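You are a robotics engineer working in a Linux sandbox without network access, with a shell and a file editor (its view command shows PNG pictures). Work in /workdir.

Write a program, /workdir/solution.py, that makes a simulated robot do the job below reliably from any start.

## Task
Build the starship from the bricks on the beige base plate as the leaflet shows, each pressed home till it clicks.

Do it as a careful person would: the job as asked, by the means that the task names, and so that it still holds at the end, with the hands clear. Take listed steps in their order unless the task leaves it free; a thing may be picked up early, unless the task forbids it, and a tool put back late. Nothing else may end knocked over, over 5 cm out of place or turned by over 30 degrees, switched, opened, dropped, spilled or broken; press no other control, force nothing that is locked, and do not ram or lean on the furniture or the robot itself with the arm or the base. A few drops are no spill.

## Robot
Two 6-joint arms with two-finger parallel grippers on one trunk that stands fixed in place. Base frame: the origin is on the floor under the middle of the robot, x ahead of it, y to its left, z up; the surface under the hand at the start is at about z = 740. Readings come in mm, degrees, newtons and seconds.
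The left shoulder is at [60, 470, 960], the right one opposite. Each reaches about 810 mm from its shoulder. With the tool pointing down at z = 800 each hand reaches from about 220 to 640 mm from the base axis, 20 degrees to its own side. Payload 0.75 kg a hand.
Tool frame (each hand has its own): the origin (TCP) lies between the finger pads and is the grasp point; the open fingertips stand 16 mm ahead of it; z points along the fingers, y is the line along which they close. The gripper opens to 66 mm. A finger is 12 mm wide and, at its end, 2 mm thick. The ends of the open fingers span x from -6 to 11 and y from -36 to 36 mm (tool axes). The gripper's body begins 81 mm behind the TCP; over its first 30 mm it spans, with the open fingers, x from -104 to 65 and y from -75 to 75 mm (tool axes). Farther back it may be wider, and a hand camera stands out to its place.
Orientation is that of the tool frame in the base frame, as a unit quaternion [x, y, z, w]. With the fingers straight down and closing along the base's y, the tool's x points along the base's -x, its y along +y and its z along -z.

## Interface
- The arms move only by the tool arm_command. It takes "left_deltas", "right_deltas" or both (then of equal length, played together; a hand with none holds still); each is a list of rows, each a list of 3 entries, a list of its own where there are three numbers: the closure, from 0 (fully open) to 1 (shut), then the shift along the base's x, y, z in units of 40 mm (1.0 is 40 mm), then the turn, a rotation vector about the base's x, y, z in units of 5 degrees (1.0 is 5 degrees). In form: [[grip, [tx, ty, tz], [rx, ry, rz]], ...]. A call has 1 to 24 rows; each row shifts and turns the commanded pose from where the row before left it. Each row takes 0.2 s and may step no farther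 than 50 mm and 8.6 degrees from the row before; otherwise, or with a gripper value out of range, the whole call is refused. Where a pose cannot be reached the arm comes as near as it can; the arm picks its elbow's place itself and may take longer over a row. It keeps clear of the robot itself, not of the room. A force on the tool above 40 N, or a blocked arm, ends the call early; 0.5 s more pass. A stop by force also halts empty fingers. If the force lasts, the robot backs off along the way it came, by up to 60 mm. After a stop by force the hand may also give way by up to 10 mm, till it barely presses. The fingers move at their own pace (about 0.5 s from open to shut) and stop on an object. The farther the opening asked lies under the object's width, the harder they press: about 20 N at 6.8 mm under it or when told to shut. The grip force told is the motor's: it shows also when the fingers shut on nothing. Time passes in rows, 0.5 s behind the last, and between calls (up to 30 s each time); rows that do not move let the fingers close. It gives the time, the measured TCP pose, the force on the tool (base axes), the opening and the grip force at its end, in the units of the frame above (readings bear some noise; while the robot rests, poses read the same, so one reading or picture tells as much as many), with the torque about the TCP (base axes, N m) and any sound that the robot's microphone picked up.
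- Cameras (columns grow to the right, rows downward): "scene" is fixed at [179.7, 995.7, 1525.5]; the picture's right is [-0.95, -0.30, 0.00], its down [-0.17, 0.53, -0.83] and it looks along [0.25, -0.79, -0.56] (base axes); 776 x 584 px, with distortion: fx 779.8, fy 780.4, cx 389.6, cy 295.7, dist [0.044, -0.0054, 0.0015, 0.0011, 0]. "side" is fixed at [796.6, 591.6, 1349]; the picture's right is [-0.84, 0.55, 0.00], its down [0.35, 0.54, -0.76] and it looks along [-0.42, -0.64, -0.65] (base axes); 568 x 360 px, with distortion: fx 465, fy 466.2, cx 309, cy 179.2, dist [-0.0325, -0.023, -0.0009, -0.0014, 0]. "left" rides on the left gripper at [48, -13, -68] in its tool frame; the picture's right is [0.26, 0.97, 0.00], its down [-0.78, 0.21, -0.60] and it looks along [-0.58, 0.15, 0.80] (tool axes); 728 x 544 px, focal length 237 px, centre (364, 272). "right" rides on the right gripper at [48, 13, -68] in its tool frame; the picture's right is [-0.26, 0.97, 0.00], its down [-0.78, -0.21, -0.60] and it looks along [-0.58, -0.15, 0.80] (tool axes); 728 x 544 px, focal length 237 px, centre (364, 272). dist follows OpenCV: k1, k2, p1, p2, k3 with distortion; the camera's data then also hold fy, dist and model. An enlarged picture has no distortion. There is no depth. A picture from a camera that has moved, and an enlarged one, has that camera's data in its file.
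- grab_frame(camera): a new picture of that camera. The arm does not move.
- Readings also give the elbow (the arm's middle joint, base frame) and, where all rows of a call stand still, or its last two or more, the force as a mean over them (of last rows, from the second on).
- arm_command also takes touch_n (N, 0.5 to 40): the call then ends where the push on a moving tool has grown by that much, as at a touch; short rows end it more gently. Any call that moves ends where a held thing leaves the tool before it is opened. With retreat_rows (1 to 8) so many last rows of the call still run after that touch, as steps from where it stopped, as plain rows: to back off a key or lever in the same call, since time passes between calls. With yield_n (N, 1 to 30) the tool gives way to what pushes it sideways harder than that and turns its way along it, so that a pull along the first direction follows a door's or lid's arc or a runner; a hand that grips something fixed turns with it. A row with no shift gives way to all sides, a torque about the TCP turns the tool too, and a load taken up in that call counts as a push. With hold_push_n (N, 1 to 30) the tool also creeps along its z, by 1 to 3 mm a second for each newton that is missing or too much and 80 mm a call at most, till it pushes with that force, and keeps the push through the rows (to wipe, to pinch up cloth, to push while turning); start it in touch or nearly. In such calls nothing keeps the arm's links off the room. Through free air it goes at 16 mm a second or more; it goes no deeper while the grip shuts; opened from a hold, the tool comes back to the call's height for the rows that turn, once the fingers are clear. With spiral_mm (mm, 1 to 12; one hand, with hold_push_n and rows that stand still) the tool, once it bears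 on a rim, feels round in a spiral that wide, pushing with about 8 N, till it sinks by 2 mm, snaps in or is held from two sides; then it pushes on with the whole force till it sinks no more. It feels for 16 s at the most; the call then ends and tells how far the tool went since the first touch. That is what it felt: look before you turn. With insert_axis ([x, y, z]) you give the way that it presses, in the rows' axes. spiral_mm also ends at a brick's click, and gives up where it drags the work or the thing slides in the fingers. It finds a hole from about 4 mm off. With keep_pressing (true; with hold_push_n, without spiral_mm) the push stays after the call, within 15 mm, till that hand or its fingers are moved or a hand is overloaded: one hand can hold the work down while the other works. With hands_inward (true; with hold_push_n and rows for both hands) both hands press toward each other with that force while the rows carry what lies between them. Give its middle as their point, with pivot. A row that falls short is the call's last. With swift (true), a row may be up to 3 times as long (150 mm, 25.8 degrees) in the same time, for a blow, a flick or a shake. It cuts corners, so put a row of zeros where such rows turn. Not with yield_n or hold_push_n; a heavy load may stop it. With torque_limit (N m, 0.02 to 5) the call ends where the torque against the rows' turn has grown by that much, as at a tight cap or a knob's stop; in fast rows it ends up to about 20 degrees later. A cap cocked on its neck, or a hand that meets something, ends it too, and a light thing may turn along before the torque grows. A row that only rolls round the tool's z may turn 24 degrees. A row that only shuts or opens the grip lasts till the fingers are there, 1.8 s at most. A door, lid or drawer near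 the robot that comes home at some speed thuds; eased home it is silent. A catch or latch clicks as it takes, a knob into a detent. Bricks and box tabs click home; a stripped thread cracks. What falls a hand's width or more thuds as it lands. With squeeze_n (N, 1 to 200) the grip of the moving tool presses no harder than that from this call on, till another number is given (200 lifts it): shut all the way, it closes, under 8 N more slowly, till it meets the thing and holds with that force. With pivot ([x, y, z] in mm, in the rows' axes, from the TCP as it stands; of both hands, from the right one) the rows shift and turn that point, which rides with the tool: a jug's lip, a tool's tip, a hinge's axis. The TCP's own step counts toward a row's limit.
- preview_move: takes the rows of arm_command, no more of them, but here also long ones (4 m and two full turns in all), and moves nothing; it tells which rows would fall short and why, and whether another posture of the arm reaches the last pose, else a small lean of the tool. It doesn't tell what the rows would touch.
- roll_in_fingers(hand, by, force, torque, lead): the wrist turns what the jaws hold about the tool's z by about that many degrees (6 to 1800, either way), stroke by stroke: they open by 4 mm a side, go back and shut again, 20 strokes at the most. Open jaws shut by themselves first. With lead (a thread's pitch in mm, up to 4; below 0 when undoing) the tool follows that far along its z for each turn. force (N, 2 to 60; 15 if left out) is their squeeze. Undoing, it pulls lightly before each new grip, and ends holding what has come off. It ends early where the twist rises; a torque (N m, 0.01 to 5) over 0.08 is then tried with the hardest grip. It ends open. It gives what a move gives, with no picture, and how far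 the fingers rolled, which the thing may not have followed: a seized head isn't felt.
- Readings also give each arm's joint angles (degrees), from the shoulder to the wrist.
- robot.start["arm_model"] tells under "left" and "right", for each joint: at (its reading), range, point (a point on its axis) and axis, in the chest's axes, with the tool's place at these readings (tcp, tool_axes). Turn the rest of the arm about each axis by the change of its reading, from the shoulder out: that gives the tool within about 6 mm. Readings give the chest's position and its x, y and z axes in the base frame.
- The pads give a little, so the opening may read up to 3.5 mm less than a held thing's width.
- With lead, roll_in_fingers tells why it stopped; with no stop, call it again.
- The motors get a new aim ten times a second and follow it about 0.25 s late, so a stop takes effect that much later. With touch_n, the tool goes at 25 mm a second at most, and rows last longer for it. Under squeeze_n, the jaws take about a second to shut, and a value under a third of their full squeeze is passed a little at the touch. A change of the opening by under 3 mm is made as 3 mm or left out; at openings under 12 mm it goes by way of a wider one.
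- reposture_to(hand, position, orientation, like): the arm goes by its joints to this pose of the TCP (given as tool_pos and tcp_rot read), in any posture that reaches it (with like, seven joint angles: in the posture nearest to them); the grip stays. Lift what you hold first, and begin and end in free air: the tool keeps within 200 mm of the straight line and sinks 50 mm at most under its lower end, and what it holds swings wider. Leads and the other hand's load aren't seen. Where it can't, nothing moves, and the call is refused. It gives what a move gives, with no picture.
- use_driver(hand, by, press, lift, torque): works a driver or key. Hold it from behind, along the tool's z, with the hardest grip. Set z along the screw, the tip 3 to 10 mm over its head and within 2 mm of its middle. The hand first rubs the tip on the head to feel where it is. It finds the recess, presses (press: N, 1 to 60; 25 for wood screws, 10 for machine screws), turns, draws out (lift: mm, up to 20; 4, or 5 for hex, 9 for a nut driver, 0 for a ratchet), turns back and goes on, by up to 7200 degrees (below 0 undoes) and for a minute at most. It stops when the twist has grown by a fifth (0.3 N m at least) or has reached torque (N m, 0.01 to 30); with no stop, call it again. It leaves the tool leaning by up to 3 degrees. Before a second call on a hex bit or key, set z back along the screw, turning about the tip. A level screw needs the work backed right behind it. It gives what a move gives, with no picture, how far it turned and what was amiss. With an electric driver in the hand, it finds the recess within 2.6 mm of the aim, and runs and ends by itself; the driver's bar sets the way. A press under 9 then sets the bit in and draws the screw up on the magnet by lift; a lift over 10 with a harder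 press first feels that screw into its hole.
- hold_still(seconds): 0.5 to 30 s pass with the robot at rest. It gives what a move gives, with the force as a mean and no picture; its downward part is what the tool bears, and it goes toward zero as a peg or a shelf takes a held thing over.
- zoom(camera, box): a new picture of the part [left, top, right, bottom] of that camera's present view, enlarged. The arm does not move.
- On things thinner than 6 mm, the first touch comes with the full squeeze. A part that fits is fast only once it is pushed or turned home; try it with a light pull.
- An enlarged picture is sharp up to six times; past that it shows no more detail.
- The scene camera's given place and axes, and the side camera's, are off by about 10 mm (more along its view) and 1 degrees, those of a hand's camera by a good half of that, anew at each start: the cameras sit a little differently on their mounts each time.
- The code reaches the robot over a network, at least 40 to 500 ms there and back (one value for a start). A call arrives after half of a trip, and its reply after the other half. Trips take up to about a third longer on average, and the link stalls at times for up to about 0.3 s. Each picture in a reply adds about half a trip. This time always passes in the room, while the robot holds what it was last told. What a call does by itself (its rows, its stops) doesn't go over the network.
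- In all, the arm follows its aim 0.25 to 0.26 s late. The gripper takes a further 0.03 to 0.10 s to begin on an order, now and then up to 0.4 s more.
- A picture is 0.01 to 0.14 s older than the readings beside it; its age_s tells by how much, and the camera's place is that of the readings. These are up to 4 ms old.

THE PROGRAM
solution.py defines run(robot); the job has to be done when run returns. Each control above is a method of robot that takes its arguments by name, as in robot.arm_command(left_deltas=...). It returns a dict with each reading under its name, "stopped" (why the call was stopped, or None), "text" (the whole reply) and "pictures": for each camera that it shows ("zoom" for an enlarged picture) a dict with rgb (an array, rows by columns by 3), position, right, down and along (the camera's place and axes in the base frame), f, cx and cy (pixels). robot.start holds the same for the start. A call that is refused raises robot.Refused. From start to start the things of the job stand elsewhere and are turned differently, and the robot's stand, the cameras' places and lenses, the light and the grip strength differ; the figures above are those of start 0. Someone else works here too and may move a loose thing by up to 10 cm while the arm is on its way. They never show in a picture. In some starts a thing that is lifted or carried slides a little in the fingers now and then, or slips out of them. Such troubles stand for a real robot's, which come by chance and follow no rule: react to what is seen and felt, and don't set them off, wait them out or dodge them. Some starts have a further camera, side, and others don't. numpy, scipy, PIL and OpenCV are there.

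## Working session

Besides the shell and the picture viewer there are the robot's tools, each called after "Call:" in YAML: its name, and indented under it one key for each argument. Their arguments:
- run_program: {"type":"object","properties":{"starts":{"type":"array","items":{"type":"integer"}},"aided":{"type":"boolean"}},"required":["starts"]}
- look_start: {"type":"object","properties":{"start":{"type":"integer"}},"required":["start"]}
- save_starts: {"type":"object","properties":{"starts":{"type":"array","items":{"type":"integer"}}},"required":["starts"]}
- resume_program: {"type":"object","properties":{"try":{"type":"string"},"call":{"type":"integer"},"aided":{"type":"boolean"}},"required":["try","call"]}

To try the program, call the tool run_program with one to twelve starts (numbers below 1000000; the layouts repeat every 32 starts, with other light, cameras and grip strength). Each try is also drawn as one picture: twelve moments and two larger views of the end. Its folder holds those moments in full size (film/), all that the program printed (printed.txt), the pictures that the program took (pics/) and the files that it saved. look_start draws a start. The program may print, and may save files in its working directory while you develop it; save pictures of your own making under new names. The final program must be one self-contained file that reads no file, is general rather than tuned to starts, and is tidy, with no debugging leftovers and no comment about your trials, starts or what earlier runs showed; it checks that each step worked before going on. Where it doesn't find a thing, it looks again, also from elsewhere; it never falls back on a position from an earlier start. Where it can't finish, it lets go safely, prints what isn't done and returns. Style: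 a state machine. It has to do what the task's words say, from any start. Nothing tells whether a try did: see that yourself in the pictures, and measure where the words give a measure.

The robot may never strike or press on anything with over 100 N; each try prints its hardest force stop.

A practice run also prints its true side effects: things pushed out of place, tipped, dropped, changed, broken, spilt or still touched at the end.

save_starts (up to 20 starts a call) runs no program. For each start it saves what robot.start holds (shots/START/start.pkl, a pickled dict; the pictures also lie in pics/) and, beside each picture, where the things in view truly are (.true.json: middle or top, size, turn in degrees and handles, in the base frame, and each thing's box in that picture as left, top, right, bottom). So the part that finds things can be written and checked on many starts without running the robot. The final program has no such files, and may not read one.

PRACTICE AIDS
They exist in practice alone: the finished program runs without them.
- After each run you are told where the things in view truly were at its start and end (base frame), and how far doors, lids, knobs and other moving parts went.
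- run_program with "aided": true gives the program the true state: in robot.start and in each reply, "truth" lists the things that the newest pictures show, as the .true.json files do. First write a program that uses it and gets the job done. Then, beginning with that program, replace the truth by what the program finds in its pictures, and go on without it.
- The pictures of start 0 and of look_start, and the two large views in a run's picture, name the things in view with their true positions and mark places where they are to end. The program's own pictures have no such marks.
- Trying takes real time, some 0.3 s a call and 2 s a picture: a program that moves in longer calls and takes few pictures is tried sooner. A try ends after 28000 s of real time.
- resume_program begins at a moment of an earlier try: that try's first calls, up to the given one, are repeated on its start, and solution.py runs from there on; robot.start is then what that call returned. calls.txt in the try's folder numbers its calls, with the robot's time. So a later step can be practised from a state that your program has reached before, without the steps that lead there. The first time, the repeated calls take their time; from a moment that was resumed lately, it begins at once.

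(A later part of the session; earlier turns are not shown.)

```bash
cd /workdir; cat src/h_build.py
```

```text
# ---------------------------------------------------------------------------
# The state machine
# ---------------------------------------------------------------------------

TIME_LIMIT = 6000.0
CELLS = [np.array([x, y, BOARD_Z]) for y, xs in ((-450, (320, 480, 640)), (-150, (640, 480, 320)),
                                                 (150, (320, 480, 640)), (450, (640, 480, 320))) for x in xs]
FARTHEST = 780.0            # from a shoulder, that a brick can be taken
GENTLE, FIRM = 6, 200       # limits to the squeeze, N
BOTTOM = -Z * HEIGHT / 2
ENGAGED = 1.0               # how high a brick stands on its studs once they have entered it
DIPPED = 1.4                # how low its pivot is once the corner has dipped between them


def around(point, half_x, half_y):
    return point + box_corners((-half_x, -half_y, 0), (half_x, half_y, 0))


def backed_off(tool, distance):
    """The tool raised square to the line along which its fingers close."""
    return shifted(tool, distance * unit(Z - tool[:3, 1] * tool[2, 1]))


def believable(seen, known, eye):
    """A pose as seen, with no more change in depth than its change across the view bears out."""
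    step, sight = (seen - known)[:3, 3], unit(known[:3, 3] - eye)
    most = 1.7 * np.linalg.norm(np.cross(step, sight))
    return shifted(seen, (np.clip(step @ sight, -most, most) - step @ sight) * sight)


class Seat:
    """How a brick stands to its place on the plate, in the frame of that place."""

    def __init__(self, place, brick, eye):
        self.pose = inverse(place) @ brick
        self.height = self.offset(BOTTOM)[2]
        angles = turn_of(self.pose[:3, :3])
        self.yaw, self.tilt = angles[2], np.linalg.norm(angles[:2])
        self.sight = apply(self.pose, BOTTOM) - apply(inverse(place), eye)

    def offset(self, point):
        return apply(self.pose, point) - point

    def misfit(self, height):
        """Its sideways offset if it stands that high; a picture tells depth less well than the rest."""
        return np.linalg.norm((self.offset(BOTTOM) - self.sight * (self.height - height) / self.sight[2])[:2])


class Builder:
    """Each state is a method that returns the next state:

    calibrate_cameras > calibrate_arms > survey > identify > lay_out > choose > inspect > grasp > weigh > decide, then
    set_down > choose, or approach > land > hook > level > press > release > verify (> tamp > verify) > accept > choose.
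    A brick that doesn't go on leads to lift_off > decide; one that isn't where it should be to lost, or search, > survey.
    The last part, or the last try, leads to finish.
    """

    def __init__(self, robot):
        self.sounds, self.tries = Counter(), Counter()      # both since the last part was done
        self.arms = [Arm(robot, side, self.sounds) for side in ("left", "right")]
        self.arm, self.scene = self.arms[0], Scene()
        self.planner = Planner(self.scene, self.arms)
        self.cells, self.suspects, self.spots = CELLS, [], []       # where to look: roughly, at any rate, if need be
        self.home = self.last_place = self.plan = self.correction = None
        self.held = self.cell = self.corner = self.seat = self.touched_at = None
        self.on_studs = False       # the held brick may have taken hold of studs
        self.unsure = False         # a brick has popped loose, and a later click may be its own

    def run(self):
        state = self.calibrate_cameras
        while state is not None:
            try:
                state = state()
            except Dropped:
                state = self.dropped
            except (self.arm.robot.Refused, ValueError, cv2.error):
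                state = self.recover if self.again("recover", 6) else None
            if state is not None and not self.arm.loaded and self.arm.reply["time"] > TIME_LIMIT:
                state = self.finish
        for part in LEAFLET:
            if part not in self.scene.built:
                print(f"Not done: {part}.")

    def again(self, name, limit):
        """Counts a try; tells whether it is within the limit."""
        self.tries[name] += 1
        return self.tries[name] <= limit

    @property
    def clicked(self):
        return self.sounds["click"] > self.sounds["pop"]

    # ---- Moving and looking ----

    def travel(self, target):
        load = [apply(self.held, self.plan.brick.shape.extremes)] if self.arm.loaded else []
        return any(self.arm.travel(target, self.scene.ceiling, load, clearance) for clearance in (20.0, 60.0))

    def park(self):
        target = pose(tool_rotation(0), (300, 400 * self.arm.sign, 980))
        if self.arm.tool[2, 3] < 900:
            self.travel(target)
        self.arm.swing(target)

    def use(self, arm):
        if arm is not self.arm:
            self.park()
            self.arm = arm

    def nearest_arm(self, point):
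        return min(self.arms, key=lambda arm: np.linalg.norm(point - arm.chain.shoulder) - 15 * (arm is self.arm))

    def face(self, point, distance, tilt=12, swing=0.0):
        """Takes the hand camera to where it sees a point from this distance, clear of the fingers."""
        arm, tools, costs = self.arm, [], []
        for angle, share in itertools.product(range(tilt, 56, 3), (1.0, 0.5, 0.0)):
            rotation = tool_rotation(arm.chain.bearing(point) + share * swing, angle)
            tools.append(pose(rotation, point - rotation @ (distance * turn(-Y * 12) @ Z + arm.mount[:3, 3])))
            costs.append(0.1 * angle - 12 * share + max(arm.chain.bends(tools[-1])[1] - MAX_STRETCH, 0))
        if not arm.loaded:
            arm.set_opening(FULL_OPENING)
        self.travel(tools[(arm.chain.strain(np.array(tools)).clip(max=HOPELESS) + costs).argmin()])

    def look(self, points):
        """A picture around the points, without the brick in the hand."""
        picture = self.arm.look(points)
        if self.arm.loaded:
            picture = picture.without([apply(self.arm.tool @ self.held, self.plan.brick.shape.extremes)], 0.5)
        return picture

    def find_plate(self):
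        """Looks for the plate near its last place, then farther off. Returns the picture that shows it, or None."""
        scene = self.scene
        for distance, reach, swing in ((210, 25, 0), (330, 110, 0), (330, 110, -35), (330, 110, 35)):
            self.face(scene.plate[:3, 3], distance, swing=swing)
            picture = self.look(around(scene.plate[:3, 3], 70 + reach, 70 + reach))
            fit = search_plate(picture, scene.parts(), levelled(scene.plate), reach)
            if fit.share > 0.5 and fit.outline > 0.5:
                if np.linalg.norm(difference(fit.pose, scene.plate)[:2]) > 30:
                    self.home = levelled(fit.pose)
                scene.plate = fit.pose
                return picture
        return None

    def track(self, picture, guess):
        """Follows the plate in a picture from close by."""
        parts = self.scene.parts()
        fit = count_studs(picture, parts, track_plate(picture, parts, guess), guess)
        if fit.share < 0.55 or fit.outline < 0.55:
            fit = max(fit, search_plate(picture, parts, guess, 20), key=lambda f: f.score)
        if fit.share > 0.42:
            self.scene.plate = fit.pose
        return fit.share > 0.42

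    def measure_hold(self, guesses=(), blockers=()):
        """Finds from a close-up how the brick sits in the fingers; without guesses, whether it has slid in them."""
        arm, brick = self.arm, self.plan.brick
        picture = arm.look(apply(arm.tool @ self.held, 1.5 * brick.shape.corners)).unmasked()
        blockers, starts = [*arm.fingers(0.8), *blockers], guesses or [self.held]
        before = rate_pose(picture, [(brick.shape, np.eye(4))], arm.tool @ self.held, blockers)
        steps = [np.zeros(6)] + [sign * step for step in np.diag([2.5, 0, 2.5, 0, 8, 0])[[0, 2, 4]] for sign in (1, -1)]
        fit = Fit(before.pose)
        for step, start in itertools.product(steps, starts):
            fit = max(fit, fit_brick(picture, brick, arm.tool @ nudged(start, step), blockers), key=lambda f: f.score)
            if not guesses and fit.share > brick.share - 0.08:
                break
        if fit.share > 0.4 and (guesses or fit.share > before.share + 0.04):
            seen = fit.pose if guesses else believable(fit.pose, before.pose, picture.eye)
            self.held, brick.share = inverse(arm.tool) @ seen, fit.share
        return fit.share > 0.4

    def watch(self, wide=False):
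        """Measures the held brick against its place on the plate."""
        arm, scene, guess = self.arm, self.scene, self.scene.plate
        if self.touched_at is not None:
            guess = shifted(guess, (apply(arm.tool @ self.held, BOTTOM) - self.touched_at) * (0.5, 0.5, 0))
        near = pose(turn(Z * heading_of(-arm.tool[:3, 0])), apply(guess @ self.cell, BOTTOM))
        region = apply(guess, PLATE_CORNERS) if wide else apply(near, box_corners((-55, -48, 0), (25, 48, 0)))
        picture = self.look(region)
        seen = self.track(picture, guess) & self.measure_hold(blockers=scene.blockers())
        self.seat = Seat(scene.plate @ self.cell, arm.tool @ self.held, picture.eye)
        self.touched_at = apply(arm.tool @ self.held, BOTTOM) if self.seat.height < 8 else None
        return seen

    def over_cell(self, height, outward, lean=1.0):
        """The tool's pose with the brick leaning on its low corner, which is so far above and outside its place."""
        leaned = leaning(self.plan.brick.shape, self.corner, lean)
        return self.scene.plate @ self.cell @ shifted(leaned, np.r_[outward * self.corner, height]) @ inverse(self.held)

    def pry(self):
        """Rolls the held brick off the studs, toward the plate's middle; bearing down keeps the plate flat."""
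        arm, foot = self.arm, apply(self.arm.tool @ self.held, BOTTOM)
        across = unit(arm.tool[:3, 1] * (1, 1, 0))
        across *= np.copysign(1, (self.scene.plate[:3, 3] - foot) @ across)
        edge = apply(inverse(arm.tool), foot + across * (arm.opening + 1) / 2)
        arm.push(8, edge, pause=0)
        arm.turn_about(edge, np.outer((4, 8, 13, 18, 18, 18), np.cross(Z, across)))
        arm.push(0, edge)

    def lifts_plate(self):
        """Raises the held brick off the studs. Tells whether the plate came along, and if so sets it down again."""
        arm, scene = self.arm, self.scene
        start, plate = arm.tool, scene.plate
        foot = apply(inverse(plate) @ start @ self.held, BOTTOM)
        arm.glide(shifted(start, Z * 14), stride=4, learn=False)
        found = self.track(self.look(apply(plate, PLATE_CORNERS)), plate)
        self.on_studs = not found or (apply(scene.plate, foot) - apply(plate, foot))[2] > 5
        if self.on_studs:
            scene.plate = plate
            arm.glide(shifted(start, -Z), stride=4, learn=False)
        return self.on_studs

    def seen_in_place(self, picture):
        scene, brick = self.scene, self.plan.brick
        brick.pose = scene.plate @ self.cell
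        fit = fit_brick(picture, brick, brick.pose, scene.blockers())
        self.seat = Seat(brick.pose, fit.pose, picture.eye)
        return fit.share > 0.4 and self.seat.misfit(0.5) < 1.5 and abs(self.seat.yaw) < 6 and self.seat.tilt < 8

    def let_go(self, opening):
        arm = self.arm
        if arm.loaded:
            self.plan.brick.pose = arm.tool @ self.held
        arm.loaded = self.on_studs = False
        arm.move_fingers(min(opening, FULL_OPENING), squeeze_n=FIRM)
        arm.glide(backed_off(arm.tool, 40), stride=10, learn=False)

    def note_brick(self, picture, spot, reach, known=None, leaning=()):
        """Puts the brick that a picture shows near a spot on record, in place of the known one. Returns it or None."""
        scene = self.scene
        brick = scene.identify(picture, spot, reach, known, leaning if known is None else [known.shape])
        if known in scene.bricks:
            scene.bricks.remove(known)
        if brick is None:
            self.last_place = spot
            return None
        if known or self.plan and np.linalg.norm(difference(brick.pose, self.plan.brick.pose)[:3]) < 8:
            brick.moves, brick.failed = self.plan.brick.moves, self.plan.brick.failed
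        seen, brick.pose = brick.pose, scene.rested(brick, picture.eye)
        self.correction = seen[:3, 3] - brick.pose[:3, 3]
        scene.bricks.append(brick)
        return brick

    def note_released(self):
        """Looks where the brick lies that the hand has just let go."""
        brick = self.plan.brick
        brick.moves += 1
        place = brick.pose[:3, 3]
        found = self.note_brick(self.arm.look(around(place, 50, 50)), place, 20, brick)
        return self.choose if found else self.lost

    def glance(self, spots):
        """Notes the bricks that are in plain view at these spots, looking at several from one place."""
        scene = self.scene
        while spots := [spot for spot in spots if not scene.explains(spot)]:
            first = min(spots, key=lambda spot: np.linalg.norm(spot - self.arm.tool[:3, 3])
                        + 1000 * (self.nearest_arm(spot) is not self.arm))
            group = [spot for spot in spots if np.linalg.norm(spot - first) < 150]
            spots = [spot for spot in spots if np.linalg.norm(spot - first) >= 150]
            self.use(self.nearest_arm(first))
            self.face((np.min(group, axis=0) + np.max(group, axis=0)) / 2, 240)
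            for spot in itertools.filterfalse(scene.explains, group):
                picture = self.arm.look(around(spot, 50, 50))
                brick = self.note_brick(picture, spot, 20)
                if brick and not picture.shows(apply(brick.pose, brick.shape.outline + 7 * unit(brick.shape.outline))).all():
                    scene.bricks.remove(brick)

    def strays(self):
        """The spots where something loose lies on the plate."""
        self.use(self.nearest_arm(self.scene.plate[:3, 3]))
        picture = self.find_plate()
        return [] if picture is None else self.scene.strays(picture)

    # ---- States: getting to know the robot and the table ----

    def calibrate_cameras(self):
        for self.arm in self.arms:
            self.park()
        for self.arm in self.arms:
            for heading in (0, 40, -40):
                self.arm.swing(pose(tool_rotation(heading, 0.4 * abs(heading)), (300, 400 * self.arm.sign, 980)))
                if self.arm.calibrate_camera():
                    break
        return self.calibrate_arms

    def calibrate_arms(self):
        """Both arms look at the plate from several sides; their joint readings are corrected to agree."""
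        if not self.again("calibrate", 4):
            return self.finish
        scene, views, misfits = self.scene, [], []
        scene.plate, turned = None, 20 * (self.tries["calibrate"] - 1)
        for arm in sorted(self.arms, key=lambda arm: arm is not self.arm):
            self.use(arm)
< truncated lines 296-358 >
...ls, self.suspects = [np.r_[place[:2], BOARD_Z]], []
        if np.linalg.norm((place - scene.plate[:3, 3])[:2]) < 150:
            self.suspects = self.strays()
        self.suspects.append(scene.on_top(place))
        return self.survey

    def search(self):
        """Looks everywhere for what is missing; what is doubtful, and every other time all, is identified afresh."""
        if not self.again("search", 5):
            return self.finish
        scene = self.scene
        doubtful = [brick for brick in scene.bricks if self.tries["search"] % 2 == 0 or scene.surplus(brick) > 0]
        scene.bricks = [brick for brick in scene.bricks if brick not in doubtful]
        self.cells = CELLS
        self.suspects = self.strays() + sorted((brick.pose[:3, 3] for brick in doubtful), key=lambda place: place[1])
        return self.survey

    # ---- States: taking a brick ----

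    def choose(self):
        """Picks the easiest part of the step that is due, unless another brick has to be moved first."""
        scene = self.scene
        left = [part for part in LEAFLET if part not in scene.built]
        if not left or not self.again("choose", 25):
            return self.finish
        options = [(brick, part) for part in left for brick in scene.bricks
                   if part.step == left[0].step and same_kind(brick, part)]
        strays = [brick for brick in scene.bricks if scene.on_plate(brick)]
        if strays:
            options = [option for option in options if strays == [option[0]]] or [(brick, None) for brick in strays]
        plans = [plan for plan in itertools.starmap(self.planner.picking, options) if plan.cost < np.inf]
        if not plans or scene.surplus(plans[0].brick) > 0 and self.tries["search"] < 1:
            return self.search
        self.plan = min(plans, key=lambda plan: plan.cost + 0.3 * (plan.arm is not self.arm) + 30 * max(0.75 - plan.brick.share, 0))
        if self.plan.cramped and self.again("clear", 3):
            plans = [self.planner.picking(brick, None) for brick in scene.neighbours(self.plan.brick)]
            self.plan = min([plan for plan in plans if plan.cost < np.inf and not plan.cramped],
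                            key=lambda plan: plan.cost, default=self.plan)
        self.tries["inspect"] = 0
        return self.inspect

    def inspect(self):
        """Makes sure of the brick from just above it, and plans the grip anew."""
        plan, place = self.plan, self.plan.brick.pose[:3, 3]
        self.use(plan.arm)
        self.arm.set_opening(min(max(plan.opening, 44.0), FULL_OPENING))
        arrived = self.travel(backed_off(plan.brick.pose @ plan.askew, 32))
        brick = self.note_brick(self.arm.look(around(place, 42, 42)), place, 16, plan.brick)
        if brick is None or not arrived:
            plan.brick.failed.append(plan.brick.pose @ plan.askew)
        if brick is None:
            return self.lost
        if not same_kind(brick, plan.brick) or self.scene.on_plate(brick) != self.scene.on_plate(plan.brick):
            return self.choose
        self.plan = self.planner.picking(brick, plan.part, self.arm, 1 + 12 * self.tries["inspect"])
        if self.plan.cost == np.inf or self.plan.cramped > plan.cramped and self.again("cramped", 2):
            return self.choose
        change = difference(brick.pose @ self.plan.askew, plan.brick.pose @ plan.askew)
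        if self.plan.arm is self.arm and np.linalg.norm(change[3:]) < 20:
            return self.grasp
        return self.inspect if self.again("inspect", 3) else self.choose

    def grasp(self):
        """Closes gently, and firmly only on the brick's faces: one that is caught by its edges would shoot away."""
        plan, arm, brick = self.plan, self.arm, self.plan.brick
        seen = shifted(brick.pose, self.correction)
        arm.glide(backed_off(seen @ plan.askew, 28), pause=0)
        arm.move_fingers(min(plan.opening, FULL_OPENING))
        for height in (13.0, 1.0):
            if not arm.glide(backed_off(seen @ plan.askew, height), stride=5):
                return self.missed
            fit = fit_brick(arm.look(apply(seen, 1.6 * brick.shape.corners)).unmasked(), brick, seen, arm.fingers())
            if fit.share < 0.4:
                return self.missed
            seen = pose(seen[:3, :3], fit.pose[:3, 3])
        arm.settle(seen @ plan.askew, TIPS, np.array([2.0, 2.0, 0.9, 3, 3, 5]), rounds=5)
        arm.move_fingers(0.0, squeeze_n=GENTLE)
        if abs(arm.opening - np.ptp(brick.shape.extremes @ plan.held[:3, 1])) < 2:
            arm.move_fingers(0.0, squeeze_n=FIRM)
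        if arm.opening < 7:
            return self.missed
        self.held, self.correction = inverse(plan.held), inverse(arm.tool) @ seen
        self.scene.bricks.remove(brick)
        arm.loaded, self.on_studs = True, self.scene.on_plate(brick) and brick.pose[2, 2] > 0.99
        return self.weigh

    def missed(self):
        plan = self.plan
        plan.brick.failed.append(plan.brick.pose @ plan.askew)
        self.let_go(plan.opening)
        return self.note_released()

    def weigh(self):
        """Lifts the brick and sees how it sits in the fingers."""
        arm, taken_at = self.arm, self.arm.tool
        if self.on_studs:
            self.pry()
            if self.lifts_plate():
                return self.missed
        arm.glide_through([shifted(arm.tool, Z * 6), shifted(taken_at, Z * 28)], stride=7)
        if not self.measure_hold([self.held, self.correction]):
            arm.glide(taken_at, stride=7)
            return self.missed
        self.tries["approach"] = self.tries["tamp"] = 0
        return self.decide

    def decide(self):
        """Whether the brick can be pressed on as it sits in the fingers, or had better be put down first."""
        plan, arm = self.plan, self.arm
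        if plan.part is None or arm.reading("grip_force") < 2 * GENTLE:
            return self.set_down
        cost, self.cell = (column[0] for column in self.planner.placing(arm, inverse(self.held)[None], plan.part))
        if cost > SET_DOWN and cost >= self.planner.setting_down(arm, plan.brick, self.held, plan.part)[0]:
            return self.set_down
        return self.approach

    def set_down(self):
        """Puts the brick on a free spot, turned so that it is easier to take from there."""
        arm, brick = self.arm, self.plan.brick
        target = self.planner.setting_down(arm, brick, self.held, self.plan.part)[1]
        if not self.travel(shifted(target, Z * 14)) and self.again("set down", 3):
            brick.failed.append(target)
            return self.set_down
        arm.glide(shifted(target, -Z), stride=4, learn=False)
        self.let_go(arm.opening + 12)
        brick.pose = self.scene.fallen(brick)
        return self.note_released()

    def dropped(self):
        """The brick has left the fingers: it is looked for below them."""
        self.last_place = apply(self.arm.tool, self.held[:3, 3])
        self.let_go(RELEASE_OPENING)
        return self.lost

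    # ---- States: pressing it on ----

    def approach(self):
        """Brings the brick over its place and finds the plate beneath it."""
        held, corners = self.held, self.planner.low_corners(self.arm, self.held, self.plan.part, self.cell)
        self.corner, self.touched_at = corners[self.tries["approach"] // 2 % len(corners)], None
        if not self.again("approach", 6):
            return self.regrip
        self.travel(self.over_cell(26, 2.0))
        if not self.watch(wide=True):
            return self.regrip if self.find_plate() is None else self.decide
        slid = np.linalg.norm(difference(self.held, held) / (1, 1, 1, 3, 3, 3))
        return self.land if slid < 1.5 else self.decide

    def regrip(self):
        """The brick doesn't go on with this grip, so another will be preferred."""
        self.planner.failed.append(self.scene.plate @ self.cell @ inverse(self.held))
        return self.set_down

    def land(self):
        """Comes down leaning, so that the low corner dips between the studs a little outside its place."""
        arm, self.on_studs, self.tries["hook"] = self.arm, True, 0
        clear = 1.1 + 1.6 * np.abs(self.scene.away_from_neighbour(self.plan.part) @ self.cell[:3, :2])
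        arm.glide(self.over_cell(8, clear), stride=4)
        arm.glide_through([self.over_cell(4, clear), self.over_cell(-1.2, np.minimum(clear, 1.4))], stride=2.7, learn=False)
        return self.hook if self.watch() else self.lift_off

    def hook(self):
        """Draws the low corner in against its stud; if it hasn't dipped, it is first moved over the gap."""
        pivot = pivot_of(self.plan.brick.shape, self.corner)
        offset = self.seat.offset(pivot)
        outward, dipped = offset[:2] * self.corner, offset[2] < DIPPED
        if dipped and np.abs(outward + 0.05).max() < 0.45 + 0.13 * self.tries["hook"]:
            return self.level
        if offset[2] > 4.5 or np.abs(outward).max() > 4.5 or not self.again("hook", 5):
            return self.lift_off
        goal = np.minimum(outward, 0) - 0.9 if dipped and outward.min() > -0.6 else 0.9
        self.arm.slide(apply(self.held, pivot), (self.scene.plate @ self.cell)[:3, :2] @ ((goal - outward) * self.corner))
        return self.hook if self.watch() else self.lift_off

    def level(self):
        """Rights the brick about its low corner under a light load, and twists it if the studs don't enter."""
        arm, shape = self.arm, self.plan.brick.shape
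        arm.glide_through([self.over_cell(-3.0, -0.5, lean) for lean in np.linspace(1, 0, 7)], learn=False)
        for twists_left in (2, 1, 0):
            if not self.watch():
                return self.lift_off
            if self.seat.misfit(ENGAGED) < 0.45 and abs(self.seat.yaw) < 1.3 and self.seat.height < 1.5:
                return self.press
            if self.clicked and self.seat.misfit(0.5) < 1.5:
                return self.release
            if self.seat.misfit(STUD_HEIGHT) > 1.1 or self.seat.height > 3:
                break
            if twists_left:
                arm.wiggle(apply(self.held, BOTTOM), Z * (6 - 0.7 * shape.length), -Z * self.seat.yaw)
        return self.press if self.seat.misfit(ENGAGED) < 1.0 and self.seat.height < 3 else self.lift_off

    def press(self):
        """Bears down on the brick till it clicks, is well on its studs, or slides in the fingers."""
        arm, held, point = self.arm, self.held, apply(self.held, BOTTOM)
        for force in (15, 21):
            if self.clicked or not arm.push(force, point) or self.clicked or not self.watch():
                break
            if self.seat.height > 1.3 and (force > 15 or self.seat.misfit(STUD_HEIGHT) > 0.6):
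                arm.push(2, point)
                return self.lift_off
            if np.linalg.norm(difference(self.held, held)[:3]) > 1.0 or self.seat.height < 0.8 < self.plan.brick.shape.length - 2:
                break
        arm.push(2, point)
        return self.release

    def lift_off(self):
        """Takes the brick up for another try, unless it turns out that the studs have entered it."""
        return self.release if self.lifts_plate() else self.decide

    def release(self):
        """Lets go; if the plate has wandered, it is first slid back by the brick, in a grip too light to pry."""
        arm, scene = self.arm, self.scene
        drift = difference(self.home, scene.plate) * (1, 1, 0, 0, 0, 1)
        if max(np.linalg.norm(drift[:2]) / 12, abs(drift[5]) / 7) > (1 if self.cell[2, 3] < HEIGHT else 2):
            on_hand = inverse(arm.tool) @ scene.plate
            arm.move_fingers(0.0, squeeze_n=GENTLE)
            arm.glide(nudged(scene.plate, drift + (0, 0, 1.5, 0, 0, 0)) @ inverse(on_hand), stride=3, learn=False)
            scene.plate = arm.tool @ on_hand
        self.let_go(RELEASE_OPENING + 2 * (self.plan.brick.shape.form == "round"))
        return self.verify

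    def verify(self):
        """A part is done when it has clicked and is seen in its place."""
        scene, brick = self.scene, self.plan.brick
        picture = self.arm.look(apply(scene.plate, PLATE_CORNERS))
        if not (self.track(picture.without([apply(brick.pose, brick.shape.extremes)], 1.0), scene.plate)
                and self.seen_in_place(picture)):
            picture = self.find_plate()
            if picture is None:
                return self.finish
            if not self.seen_in_place(picture):
                return self.note_released()
        return self.accept if self.clicked and (self.tries["tamp"] or not self.unsure) else self.tamp

    def tamp(self):
        """Presses on the brick with the fingertips, rocking them; after a pop, also on the parts around it."""
        arm, scene = self.arm, self.scene
        ways = self.planner.tampings(arm, self.plan.part, self.cell, scene.built if self.sounds["pop"] else [])
        if not self.again("tamp", len(ways)):
            return self.accept if self.sounds["click"] or self.seat.misfit(0) < 0.45 else self.note_released()
        tool, point, forces = ways[self.tries["tamp"] - 1]
        step = arm.miss(scene.plate @ tool, point)
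        if np.linalg.norm(step[:3]) > 60 or np.linalg.norm(step[3:]) > 25:
            self.travel(shifted(scene.plate @ tool, Z * 34))
            self.track(arm.look(apply(scene.plate, PLATE_CORNERS)), scene.plate)
        target, clicks = scene.plate @ tool, self.sounds["click"]
        arm.move_fingers(TAMP_OPENING)
        arm.glide_through([shifted(target, Z * 20), shifted(target, Z * 7)], stride=8)
        arm.settle(shifted(target, Z * 5), point, np.array([1.2, 1.2, 2.5, 3, 3, 5]), rounds=4)
        arm.glide(shifted(target, -Z * 2.5), stride=3, learn=False)
        for force in forces:
            if not arm.push(force, point) or self.sounds["click"] > clicks:
                break
            if not arm.wiggle(point, 5 * np.cross(target[:3, 1], Z)) or self.sounds["click"] > clicks:
                break
        arm.push(0, point, pause=0)
        arm.glide(shifted(target, Z * 20), stride=12, learn=False, pause=0)
        arm.set_opening(44.0)
        self.travel(backed_off(scene.plate @ self.cell @ inverse(self.held), 40))
        return self.verify

    def accept(self):
        self.scene.built.append(self.plan.part)
        self.unsure |= not self.clicked
        for record in (self.sounds, self.tries, self.planner.failed):
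            record.clear()
        return self.choose

    def recover(self):
        """A move was refused or a picture made no sense: what is held is put down, and the table is looked over."""
        self.arm.aim_guessed = True
        if self.arm.loaded:
            return self.missed if self.on_studs else self.set_down
        if self.tries["recover"] > 3:
            return self.finish
        return self.calibrate_arms if self.home is None else self.search

    def finish(self):
        """Takes the hands away."""
        self.park()


def run(robot):
    Builder(robot).run()
```

```bash
cd /workdir; sed -n 292,362p src/h_build.py; cat src/f_chart.py
```

```text
        scene, views, misfits = self.scene, [], []
        scene.plate, turned = None, 20 * (self.tries["calibrate"] - 1)
        for arm in sorted(self.arms, key=lambda arm: arm is not self.arm):
            self.use(arm)
            arm.set_opening(FULL_OPENING)
            self.travel(pose(tool_rotation((turned - 30) * arm.sign, 10), (430 - 2 * turned, 100 * arm.sign, 1030)))
            spotted = spot_plate(arm.zoom([0, 0, *arm.lens.size]))
            if spotted is not None and scene.plate is not None:
                spotted = max(spotted @ yawed((0, 90, 180, 270)), key=lambda p: p[:3, 0] @ scene.plate[:3, 0])
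            scene.plate = scene.plate if spotted is None else spotted
            if scene.plate is None:
                return self.calibrate_arms
            for distance, tilt, swing in ((290, 0, 0), (210, 10, -40), (210, 10, 40), (240, 30, 0), (180, -10, 0)):
                reach = 20 if sum(view[0] is arm for view in views) > 1 else 40
                self.face(scene.plate[:3, 3], distance, tilt, swing)
                picture = arm.look(apply(scene.plate, PLATE_CORNERS * (0.9 + reach / 100)))
                fit = search_plate(picture, scene.parts(), scene.plate, reach)
                if fit.share > 0.5:
                    views.append((arm, arm.joints, inverse(picture.camera) @ fit.pose))
                    scene.plate, misfits = calibrate_joints(self.arms, views, scene.plate)
        if min(sum(view[0] is arm for view in views) for arm in self.arms) < 3 or np.median(misfits) > 3.5:
            return self.calibrate_arms
        return self.survey

    def survey(self):
        """Charts the table, or a part of it, and marks the spots where something small lies."""
        scene, chart, searches = self.scene, Chart(), self.tries["search"]
        for cell in sorted(self.cells, key=lambda cell: cell[1] * self.arm.sign < 0):
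            self.use(self.nearest_arm(cell))
            self.face(cell, 330, 0, -(0.5, 0.0, 1.0)[searches % 3] * self.arm.chain.bearing(cell))
            chart.add(self.arm.look(around(cell, 125, 160)), cell)
        if self.cells is CELLS:
            scene.take_over(chart)
        if scene.board is None:
            return self.search
        clutter = cv2.erode(np.uint8(scene.clutter), disc(45 if searches or self.cells is not CELLS else 1)) > 0
        ignored = clutter | scene.taken(4) | chart.filled(apply(scene.plate, PLATE.corners), 8)
        spots = [scene.on_ground(spot) for spot in chart.spots(ignored, 0.05 if searches < 2 else 0.02)[:45]]
        self.spots = [spot for spot in spots if np.linalg.norm(spot - self.nearest_arm(spot).chain.shoulder) < FARTHEST]
        return self.identify

    def identify(self):
        """Finds out what lies at the spots. Those that stay unclear get a close look while a brick is missing."""
        scene, searches = self.scene, self.tries["search"]
        if self.home is None and not searches:
            self.glance(self.spots)
        on_ship = [scene.on_top(apply(scene.plate, part.cell[:3, 3])) for part in scene.built[::-1] if searches]
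        for index, spot in enumerate(self.suspects + self.spots + on_ship):
            if (index < len(self.suspects) or scene.missing()) and not scene.explains(spot):
                self.use(self.nearest_arm(spot))
                self.face(spot, 170, swing=(0, -30, 30)[searches % 3])
                self.note_brick(self.arm.look(around(spot, 50, 50)), spot, 20, leaning=scene.missing())
        if self.home is not None:
            return self.choose
        return self.search if not searches and any(map(scene.surplus, LEAFLET)) else self.lay_out

    def lay_out(self):
        """Chooses which way the ship points on the plate, and where the plate is kept while it is built."""
        self.scene.plate, self.home = self.planner.lay_out()
        return self.choose

    def lost(self):
        """Looks for a brick around the place where it was last."""
        scene, place = self.scene, self.last_place
        if not self.again("lost", 8):
            return self.search
        self.cells, self.suspects = [np.r_[place[:2], BOARD_Z]], []
        if np.linalg.norm((place - scene.plate[:3, 3])[:2]) < 150:
            self.suspects = self.strays()
        self.suspects.append(scene.on_top(place))
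        return self.survey

# ---------------------------------------------------------------------------
# The table seen from above
# ---------------------------------------------------------------------------

RIM_WIDTH = 6.0


class Chart:
    """A map of the table, put together from pictures; columns run along x and rows along y."""
    LOW, HIGH, SCALE = np.array([190, -680]), np.array([790, 680]), 1.5

    def __init__(self):
        size = np.int32((self.HIGH - self.LOW) * self.SCALE)[::-1]
        self.rgb = np.zeros((*size, 3), np.float32)
        self.inside, self.edges, self.corners = np.zeros((3, *size), np.float32)

    @classmethod
    def pixel(cls, points):
        return (np.asarray(points)[..., :2] - cls.LOW) * cls.SCALE

    @classmethod
    def place(cls, pixels):
        return np.asarray(pixels) / cls.SCALE + cls.LOW

    def filled(self, points, margin=0.0):
        """The mask of the outline around some points."""
        mask, outline = np.zeros(self.inside.shape, np.uint8), cv2.convexHull(np.int32(self.pixel(points)))
        cv2.polylines(cv2.fillConvexPoly(mask, outline, 1), [outline], True, 1, int(2 * margin * self.SCALE) + 1)
        return mask > 0

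    def add(self, picture, middle):
        """Takes in the colours around a place, how much edge there is, and how much of it turns corners."""
        low, high = (np.clip((middle[:2] + k * np.array([150, 230])) // 2 * 2, self.LOW, self.HIGH) for k in (-1, 1))
        flat = from_above(picture, low, high, BOARD_Z, self.SCALE)
        column, row = np.int32(self.pixel(low))
        part = np.s_[row:row + flat.size[1], column:column + flat.size[0]]
        inside = cv2.distanceTransform(np.pad(flat.free, 1), cv2.DIST_L2, 3)[1:-1, 1:-1]
        gx, gy = flat.slopes()
        xx, xy, yy = (gx * gx).sum(2), (gx * gy).sum(2), (gy * gy).sum(2)
        weight = (inside > 3) * belief(np.sqrt(np.maximum(xx + yy - 6, 0)) / 1.5) / np.maximum(xx + yy, 1e-6)
        xx, xy, yy = (cv2.GaussianBlur(np.float32(v * weight), (0, 0), 5 * self.SCALE) for v in (xx, xy, yy))
        better = inside > self.inside[part]
        self.rgb[part][better], self.edges[part][better] = flat.rgb[better], (xx + yy)[better]
        self.inside[part] = np.maximum(self.inside[part], inside)
        self.corners[part] = np.maximum(self.corners[part], (xx + yy) / 2 - np.hypot((xx - yy) / 2, xy))

    def board(self):
        """The pose and half sizes of the green board; None if it isn't there."""
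        green = np.uint8(is_green(cv2.GaussianBlur(self.rgb, (0, 0), 1.0)))
        outlines = cv2.findContours(cv2.morphologyEx(green, cv2.MORPH_OPEN, disc(9)), cv2.RETR_EXTERNAL,
                                    cv2.CHAIN_APPROX_NONE)[0]
        if not outlines:
            return None
        outline = np.float32(self.place(max(outlines, key=cv2.contourArea)[:, 0]))
        middle, sides, angle = cv2.minAreaRect(outline)

        def misfits(values):
            local = (outline - values[:2]) @ turn(Z * values[2])[:2, :2]
            return (np.abs(local) - values[3:]).max(1)

        values = least_squares(misfits, [*middle, angle, *np.divide(sides, 2) - 1], loss="cauchy").x
        quarters = round(values[2] / 90)
        return (pose(turn(Z * (values[2] - 90 * quarters)), (*values[:2], BOARD_Z)),
                np.roll(values[3:], quarters) + RIM_WIDTH + 0.5)

    def clutter(self, board_corners):
        """The mask of all that is large and neither the board nor bare table."""
        board, seen = self.filled(board_corners, 6), self.inside > 0
        smooth = cv2.GaussianBlur(self.rgb, (0, 0), 2.0)
        brightness = smooth.sum(2) + 1
        hue = smooth / brightness[..., None]
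        around = self.filled(board_corners, 45) & ~board & seen
        bare = ((np.abs(hue - np.median(hue[around], axis=0)).max(2) < 0.045) & (self.edges < 0.15)
                & (brightness > 0.45 * np.median(brightness[around])))
        other = np.uint8(~bare & ~board)[::3, ::3]
        for operation, size in ((cv2.MORPH_CLOSE, 5), (cv2.MORPH_OPEN, 27), (cv2.MORPH_CLOSE, 27), (cv2.MORPH_DILATE, 9)):
            other = cv2.morphologyEx(other, operation, disc(size))
        _, labels, stats, _ = cv2.connectedComponentsWithStats(other)
        large = other & (stats[:, cv2.CC_STAT_AREA] > 2500)[labels]
        return (cv2.resize(large, board.shape[::-1], interpolation=cv2.INTER_NEAREST) > 0) & ~board

    def spots(self, ignored, least):
        """The places where something small seems to lie, the clearest first."""
        response = cv2.GaussianBlur(np.minimum(self.corners, 0.25) * ~ignored, (0, 0), 6.5 * self.SCALE)
        rows, columns = np.nonzero((response == cv2.dilate(response, disc(15 * self.SCALE))) & (response > least))
        order = np.argsort(-response[rows, columns])
        return [self.place((columns[k], rows[k])) for k in order]


class Relief:
    """The heights of what stands around a place, to tell where there is room for the hand."""
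    RADIUS = 170
    MARGINS, PENALTIES = (0.0, 1.4, 3.4), (30.0, 5.0, 1.5)

    def __init__(self, ground, middle, solids):
        half = int(self.RADIUS * Chart.SCALE)
        column, row = np.int32(Chart.pixel(middle))
        self.corner = np.array([column - half, row - half])
        shift = np.float32([[1, 0, -self.corner[0]], [0, 1, -self.corner[1]]])
        self.heights = cv2.warpAffine(ground, shift, (2 * half, 2 * half), flags=cv2.INTER_NEAREST,
                                      borderMode=cv2.BORDER_REPLICATE)
        for shape, where in solids:
            self.raise_by(shape, where)
        self.widened = [cv2.dilate(self.heights, disc(2 * margin * Chart.SCALE + 1)) for margin in self.MARGINS]

    def raise_by(self, shape, where):
        pixels = Chart.pixel(apply(where, shape.extremes)) - self.corner
        low, high = (np.int32(v).clip(0, len(self.heights)) for v in (pixels.min(0), pixels.max(0) + 2))
        if (high <= low).any():
            return
        grid = Chart.place(np.dstack(np.meshgrid(*map(np.arange, low, high))) + self.corner)
        normals = shape.outer[:, :3] @ where[:3, :3].T
        beside = grid @ normals[:, :2].T + shape.outer[:, 3] - normals @ where[:3, 3]
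        upward = normals[:, 2] > 0.05
        top = (-beside[..., upward] / normals[upward, 2]).min(2)
        within = (beside + top[..., None] * normals[:, 2]).max(2) < 0.2
        part = self.heights[low[1]:high[1], low[0]:high[0]]
        part[within] = np.maximum(part, top)[within]

    def gaps(self, points, heights):
        pixels = np.int32(Chart.pixel(points) - self.corner + 0.5).clip(0, len(heights) - 1)
        return points[..., 2] - heights[pixels[..., 1], pixels[..., 0]]

    def costs(self, tools, openings):
        """For each pose of the tool, how badly the hand fits in; below 20 it touches nothing."""
        local = HAND + np.reshape(openings, (-1, 1, 1)) / 2 * HAND_OPENS[:, None] * Y
        points = local @ tools[:, :3, :3].transpose(0, 2, 1) + tools[:, None, :3, 3]
        return sum(penalty * (HAND_MARGINS - self.gaps(points, heights)).max(1).clip(0, 1.5)
                   for penalty, heights in zip(self.PENALTIES, self.widened))

    def drop(self, points):
        """How far a body with these points would sink till it rests."""
        return self.gaps(points, cv2.erode(self.heights, disc(7))).min()


# ---------------------------------------------------------------------------
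# The starship, and what is known of the table
# ---------------------------------------------------------------------------


@dataclass(eq=False)
class Part:
    step: int
    colour: str
    shape: Solid
    cell: np.ndarray        # its pose on the plate

    def __str__(self):
        return f"the {self.colour} {self.shape.name} of step {self.step}"


def leaflet_part(step, colour, name, column, row, level, across=False):
    """A part by its first column and row of studs. The nose points toward higher columns."""
    shape = SHAPES[name]
    studs = np.array((2, shape.length) if across else (shape.length, 2))
    middle = (np.array([column, row]) + studs / 2 - PLATE_STUDS / 2) * PITCH
    return Part(step, colour, shape, pose(turn(Z * 90 * across), (*middle, (level - 0.5) * HEIGHT)))


LEAFLET = [leaflet_part(*entry) for entry in (
    (2, "dark grey", "2x4", 2, 6, 1), (2, "dark grey", "2x4", 6, 6, 1),
    (3, "white", "2x3 slope", 10, 6, 1),
    (4, "white", "2x4", 2, 1, 1), (4, "white", "2x4", 2, 11, 1),
    (5, "red", "2x2 slope", 6, 1, 1), (5, "red", "2x2 slope", 6, 11, 1),
    (6, "grey", "2x6", 4, 1, 2, True), (6, "grey", "2x6", 4, 7, 2, True),
    (7, "white", "2x3", 6, 6, 2), (7, "black", "2x2", 2, 6, 2),
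    (8, "white", "2x2 slope", 9, 6, 2),
    (9, "black", "round", 2, 1, 2), (9, "black", "round", 2, 11, 2),
    (10, "red", "2x4", 3, 6, 3),
    (11, "blue", "2x2 slope", 7, 6, 3),
    (12, "red", "2x2 slope", 4, 1, 3), (12, "red", "2x2 slope", 4, 11, 3),
    (13, "white", "2x3 slope", 3, 6, 4),
)]


@dataclass(eq=False)
class Brick:
    """A loose brick."""
    colour: str
    shape: Solid
    pose: np.ndarray
    share: float = 1.0
    lead: float = 0.0                               # by how much its colour has fitted better than any other
    moves: int = 0                                  # how often it has been put down
    failed: list = field(default_factory=list)      # tool poses at which a grip on it has failed


def same_kind(a, b):
    return a.shape is b.shape and a.colour == b.colour


def fit_brick(picture, brick, guess, blockers):
    """A known brick's pose near a guess. Dark bricks look a little too small, and so too far away."""
    fit = fit_pose(picture, [(brick.shape, np.eye(4))], guess, [3] * 3 + [4] * 3, [2, 1.2, 0.8, 0.5, 0.4, 0.3], blockers)
    shrink = {"black": 0.03, "dark grey": 0.022}.get(brick.colour, 0.0) / picture.scale_at(guess[:3, 3])
    fit.pose = shifted(fit.pose, shrink * (picture.eye - fit.pose[:3, 3]))
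    return fit


def colour_misfits(picture, shape, where):
    """For each colour of the set, how unlike it the brick at this pose looks (3 is wholly unlike). Its sides may
    lie in shade and the lamp's glare may whiten most of its top, so the darker parts of the top count."""
    body, scale = [apply(where, shape.corners)], picture.scale_at(where[:3, 3])
    inside = picture.covered(body, -0.7 * scale) & (picture.free > 0)
    around = picture.rgb[picture.covered(body, 22 * scale) & ~picture.covered(body, 6 * scale) & (picture.free > 0)]
    rays = picture.ray(np.argwhere(inside)[:, ::-1]) @ where[:3, :3]
    on_top = shape.faces_met(apply(inverse(where), picture.eye), rays) @ where[2, :3] > 0.6
    if min(on_top.sum(), len(around)) < 20:
        return {part.colour: 3.0 for part in LEAFLET}
    inner = picture.rgb[inside].clip(1)
    board, (r, g, b) = is_green(around), inner.T
    paper = 1.85 * np.median(around[board, 1]) if board.mean() > 0.4 else np.percentile(around[~board, 1], 60)
    light = np.percentile(g[on_top], 70 if where[2, 2] < -0.6 else 10) / max(paper, 1)
    pink = (np.percentile(r * b / g ** 2, 85) - 1.07) * 16 * (np.median(r) > 150)
    red = np.clip(max((np.percentile(r / g, 85) - 1.6) * 3 * (np.median(r) > 45), pink), 0, 3)
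    blue = np.clip((np.percentile(b / r, 70) - 1.1) * 4, 0, 1)
    ground = 8 * ((is_green(inner) | (b < 0.8 * g) & (r < 1.6 * g)) & (g > 0.45 * paper))[on_top].mean()

    def outside(low, high):
        return ground + red + min(4 * max(low - light, light - high, 0), 1.5)

    return {"red": ground + 3 - red, "white": outside(0.72, 9) + blue, "grey": outside(0.15, 0.85),
            "dark grey": outside(0, 0.6), "black": outside(0, 0.42), "blue": outside(0.35, 9) + 1 - blue}


def colour_of(shape, misfits, known):
    """The colour that fits best, and its lead. What was seen before counts too, as glare can whiten any colour."""
    colours = {part.colour: misfits[part.colour] for part in LEAFLET if part.shape is shape}
    if known is not None and known.shape is shape:
        if known.lead > 1 and min(colours, key=colours.get) == "white":
            return known.colour, known.lead
        colours[known.colour] -= known.lead
    best, *others = sorted(colours, key=colours.get)
    return best, min([colours[other] - colours[best] for other in others] + [1.6])


class Scene:
    """The board, the plate with what is built on it, and the loose bricks."""

    def __init__(self):
        self.plate, self.built, self.bricks = None, [], []
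        self.ground = np.full_like(Chart().inside, BOARD_Z)
        self.board = self.board_corners = self.rim = self.clutter = None

    def take_over(self, chart):
        """Takes the board and the large things around it from a chart of the whole table."""
        found = chart.board()
        if found is None:
            return
        board, half = found
        corners = apply(board, box_corners((*-half, 0), (*half, 0))[::2])
        self.board, self.clutter, self.board_corners = chart.filled(corners), chart.clutter(corners), corners
        self.rim = cv2.morphologyEx(np.uint8(self.board), cv2.MORPH_GRADIENT, disc(3)) > 0
        rows, columns = np.indices(self.board.shape)
        depth = (Chart.place(np.dstack([columns, rows])) - board[:2, 3]) @ board[:2, 0]
        standing = self.clutter & (depth > -half[0])
        rise = 1.45 * cv2.distanceTransform(np.uint8(standing), cv2.DIST_L2, 3) / Chart.SCALE
        rise = np.minimum(rise, np.where(depth > half[0] + 30, 300, 80))
        self.ground = np.float32(np.where(self.board, BOARD_Z, TABLE_Z + rise))

    def parts(self, *more):
        """The plate and what is built, as solids with their poses on the plate."""
        return [(PLATE, np.eye(4))] + [(part.shape, part.cell) for part in (*self.built, *more)]

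    def blockers(self):
        """What is built, as things that block the view."""
        return [(part.shape, self.plate @ part.cell, 0.3) for part in self.built]

    def solids(self, without=None):
        """All bricks, built or loose, with their poses in the base frame."""
        return ([(part.shape, levelled(self.plate) @ part.cell) for part in self.built]
                + [(brick.shape, brick.pose) for brick in self.bricks if brick is not without])

    def relief(self, middle, without=None):
        return Relief(self.ground, middle, [(PLATE, levelled(self.plate))] + self.solids(without))

    def ceiling(self, points):
        """The height above which a hand passes over everything at these places."""
        tallest = max([apply(where, shape.extremes)[:, 2].max() for shape, where in self.solids()] + [BOARD_Z + 25])
        return np.maximum(sample(self.ground, Chart.pixel(points)), tallest)

    def on_ground(self, place):
        """About where the middle of a brick is that lies at this place."""
        return np.r_[place[:2], np.clip(sample(self.ground, Chart.pixel([place[:2]]))[0], TABLE_Z, BOARD_Z) + 5.5]

    def on_top(self, place):
        """The same for a brick that lies on whatever else is there."""
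        relief = self.relief(place)
        return np.r_[place[:2], place[2] - relief.gaps(place, relief.heights) + 5.5]

    def taken(self, margin=0.0):
        """The mask of the chart that the plate and the bricks cover."""
        chart = Chart()
        return np.any([chart.filled(apply(where, shape.corners), margin)
                       for shape, where in [(PLATE, self.plate)] + self.solids()], axis=0)

    def explains(self, spot):
        """Whether a known brick lies at this spot."""
        return any(brick.shape.contains(apply(inverse(brick.pose), np.r_[spot[:2], brick.pose[2, 3]]), 5.0)
                   for brick in self.bricks)

    def surplus(self, kind):
        """How many more bricks of a kind are on record than are still to be built."""
        needed = sum(same_kind(kind, part) for part in LEAFLET if part not in self.built)
        return sum(same_kind(kind, brick) for brick in self.bricks) - needed

    def missing(self):
        return list(dict.fromkeys(part.shape for part in LEAFLET if self.surplus(part) < 0))

    def on_plate(self, brick):
        return np.abs(apply(inverse(self.plate) @ brick.pose, brick.shape.corners)[:, :2]).max(1).min() < PLATE_HALF - 5

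    def neighbours(self, brick):
        return [other for other in self.bricks if other is not brick
                and np.linalg.norm(other.pose[:3, 3] - brick.pose[:3, 3]) < other.shape.high[0] + brick.shape.high[0] + 25]

    def away_from_neighbour(self, part):
        """The direction on the plate away from the built part that a part abuts; zero if there is none."""
        own = apply(part.cell, part.shape.corners)
        for other in self.built:
            corners = apply(other.cell, other.shape.corners)
            gaps = np.maximum(own.min(0) - corners.max(0), corners.min(0) - own.max(0))
            if gaps[:2].max() < 1 and np.sort(gaps)[1] < -1 and gaps[2] < -1:
                return (gaps > 0) * np.sign(part.cell[:3, 3] - other.cell[:3, 3])
        return np.zeros(3)

    def strays(self, picture):
        """The spots where something lies on the plate that isn't built there."""
        view = picture.overhead(self.plate, 60, 2.0)
        bare = view.covered([apply(self.plate, PLATE.corners)], -4) & (view.free > 0)
        bare &= ~view.covered([apply(self.plate @ where, shape.extremes) for shape, where in self.parts()[1:]], 3)
        smooth = cv2.GaussianBlur(view.rgb, (0, 0), 3.0)
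        brightness = smooth.sum(2) + 1
        hue = smooth / brightness[..., None]
        odd = ((np.abs(hue - np.median(hue[bare], axis=0)).max(2) > 0.04) | (brightness < 0.45 * np.median(brightness[bare])))
        middles = cv2.connectedComponentsWithStats(cv2.morphologyEx(np.uint8(odd & bare), cv2.MORPH_OPEN, disc(11)))[3]
        return [view.on_level(middle, self.plate[2, 3] + 6) for middle in middles[1:]]

    def free_spots(self):
        """Places where a brick can be put down, and how much level room (mm) there is around each."""
        free = np.uint8(~(self.taken() | self.clutter | self.rim))
        room = cv2.distanceTransform(free, cv2.DIST_L2, 3)[::18, ::18] / Chart.SCALE
        rows, columns = np.nonzero(room > 20)
        places = np.c_[Chart.place(18 * np.c_[columns, rows]), self.ground[18 * rows, 18 * columns]]
        return places, room[rows, columns]

    def identify(self, picture, spot, reach, known=None, leaning=()):
        """The brick that the picture shows within reach of a spot, or None. 'known' is the one expected there;
        'leaning' are the shapes that are worth a search in all attitudes."""
        matcher, expected = Matcher(picture, spot, reach, self.solids(known)), known and known.shape
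        unmoved = matcher.refine(expected, known.pose, (3.0, 1.8, 1.2, 0.8, 0.5, 0.4)) if known else Fit(spot)
        (shape, fit), fits = matcher.search(leaning), matcher.fits
        if not fit.sure and unmoved.share > 0.55 and unmoved.weakest > max(fit.weakest, 0.45):
            shape, fit, fits = expected, unmoved, {expected: unmoved}
        misfits = colour_misfits(matcher.fine, shape, fit.pose)

        def worth(part):
            """Seen end on, a longer brick fits as well as the expected one."""
            own = fits[part.shape]
            return own.score - 8 * misfits[part.colour] + 25 * (part.shape is expected and own.weakest > 0.75)

        kind = max((part for part in LEAFLET if part.shape in fits), key=worth)
        shape, fit = kind.shape, fits[kind.shape]
        if not (fit.sure or shape in leaning and fit.share > (0.5 if shape is expected else 0.58) and fit.weakest > 0.35):
            return None
        if misfits[kind.colour] > 2.5 or part_in_view(picture, shape, fit.pose, matcher.others) < 0.4:
            return None
        colour, lead = colour_of(shape, misfits, known)
        brick = Brick(colour, shape, fit.pose, fit.share, lead)
        return None if self.on_plate(brick) and self.seen_through(picture, brick) else brick

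    def seen_through(self, picture, brick):
        """Whether the plate and what is built show where this brick would hide them."""
        body, parts = [apply(brick.pose, brick.shape.extremes)], self.parts()
        plate = track_plate(picture.without(body, 0.3), parts, self.plate, 3.0).pose
        behind = picture.masked(picture.free & picture.covered(body, -picture.scale_at(brick.pose[:3, 3])))
        return rate_pose(behind, parts, plate).share > 0.5

    def rested(self, brick, eye):
        """The brick's pose, laid flat if it nearly is, and moved along the line of sight till it rests."""
        rotation, place = brick.pose[:3, :3], brick.pose[:3, 3]
        down = rotation @ near_downs(brick.shape, -rotation[2])[0]
        if angle_between(down, -Z) < 10:
            rotation = turn_onto(down, -Z) @ rotation
        drop = self.relief(place).drop(apply(pose(rotation, place), brick.shape.outline))
        sight = place - eye
        return pose(rotation, place - sight * drop / sight[2] * (abs(drop) < 0.03 * np.linalg.norm(sight) + 1))

    def fallen(self, brick):
        """The pose in which a brick that is let go just above a level surface comes to rest."""
        rotation, place = brick.pose[:3, :3], brick.pose[:3, 3]
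        rotation = turn_onto(rotation @ near_downs(brick.shape, roll_out(brick.shape, -rotation[2]))[0], -Z) @ rotation
        return pose(rotation, place - Z * self.relief(place).drop(apply(pose(rotation, place), brick.shape.outline)))
```

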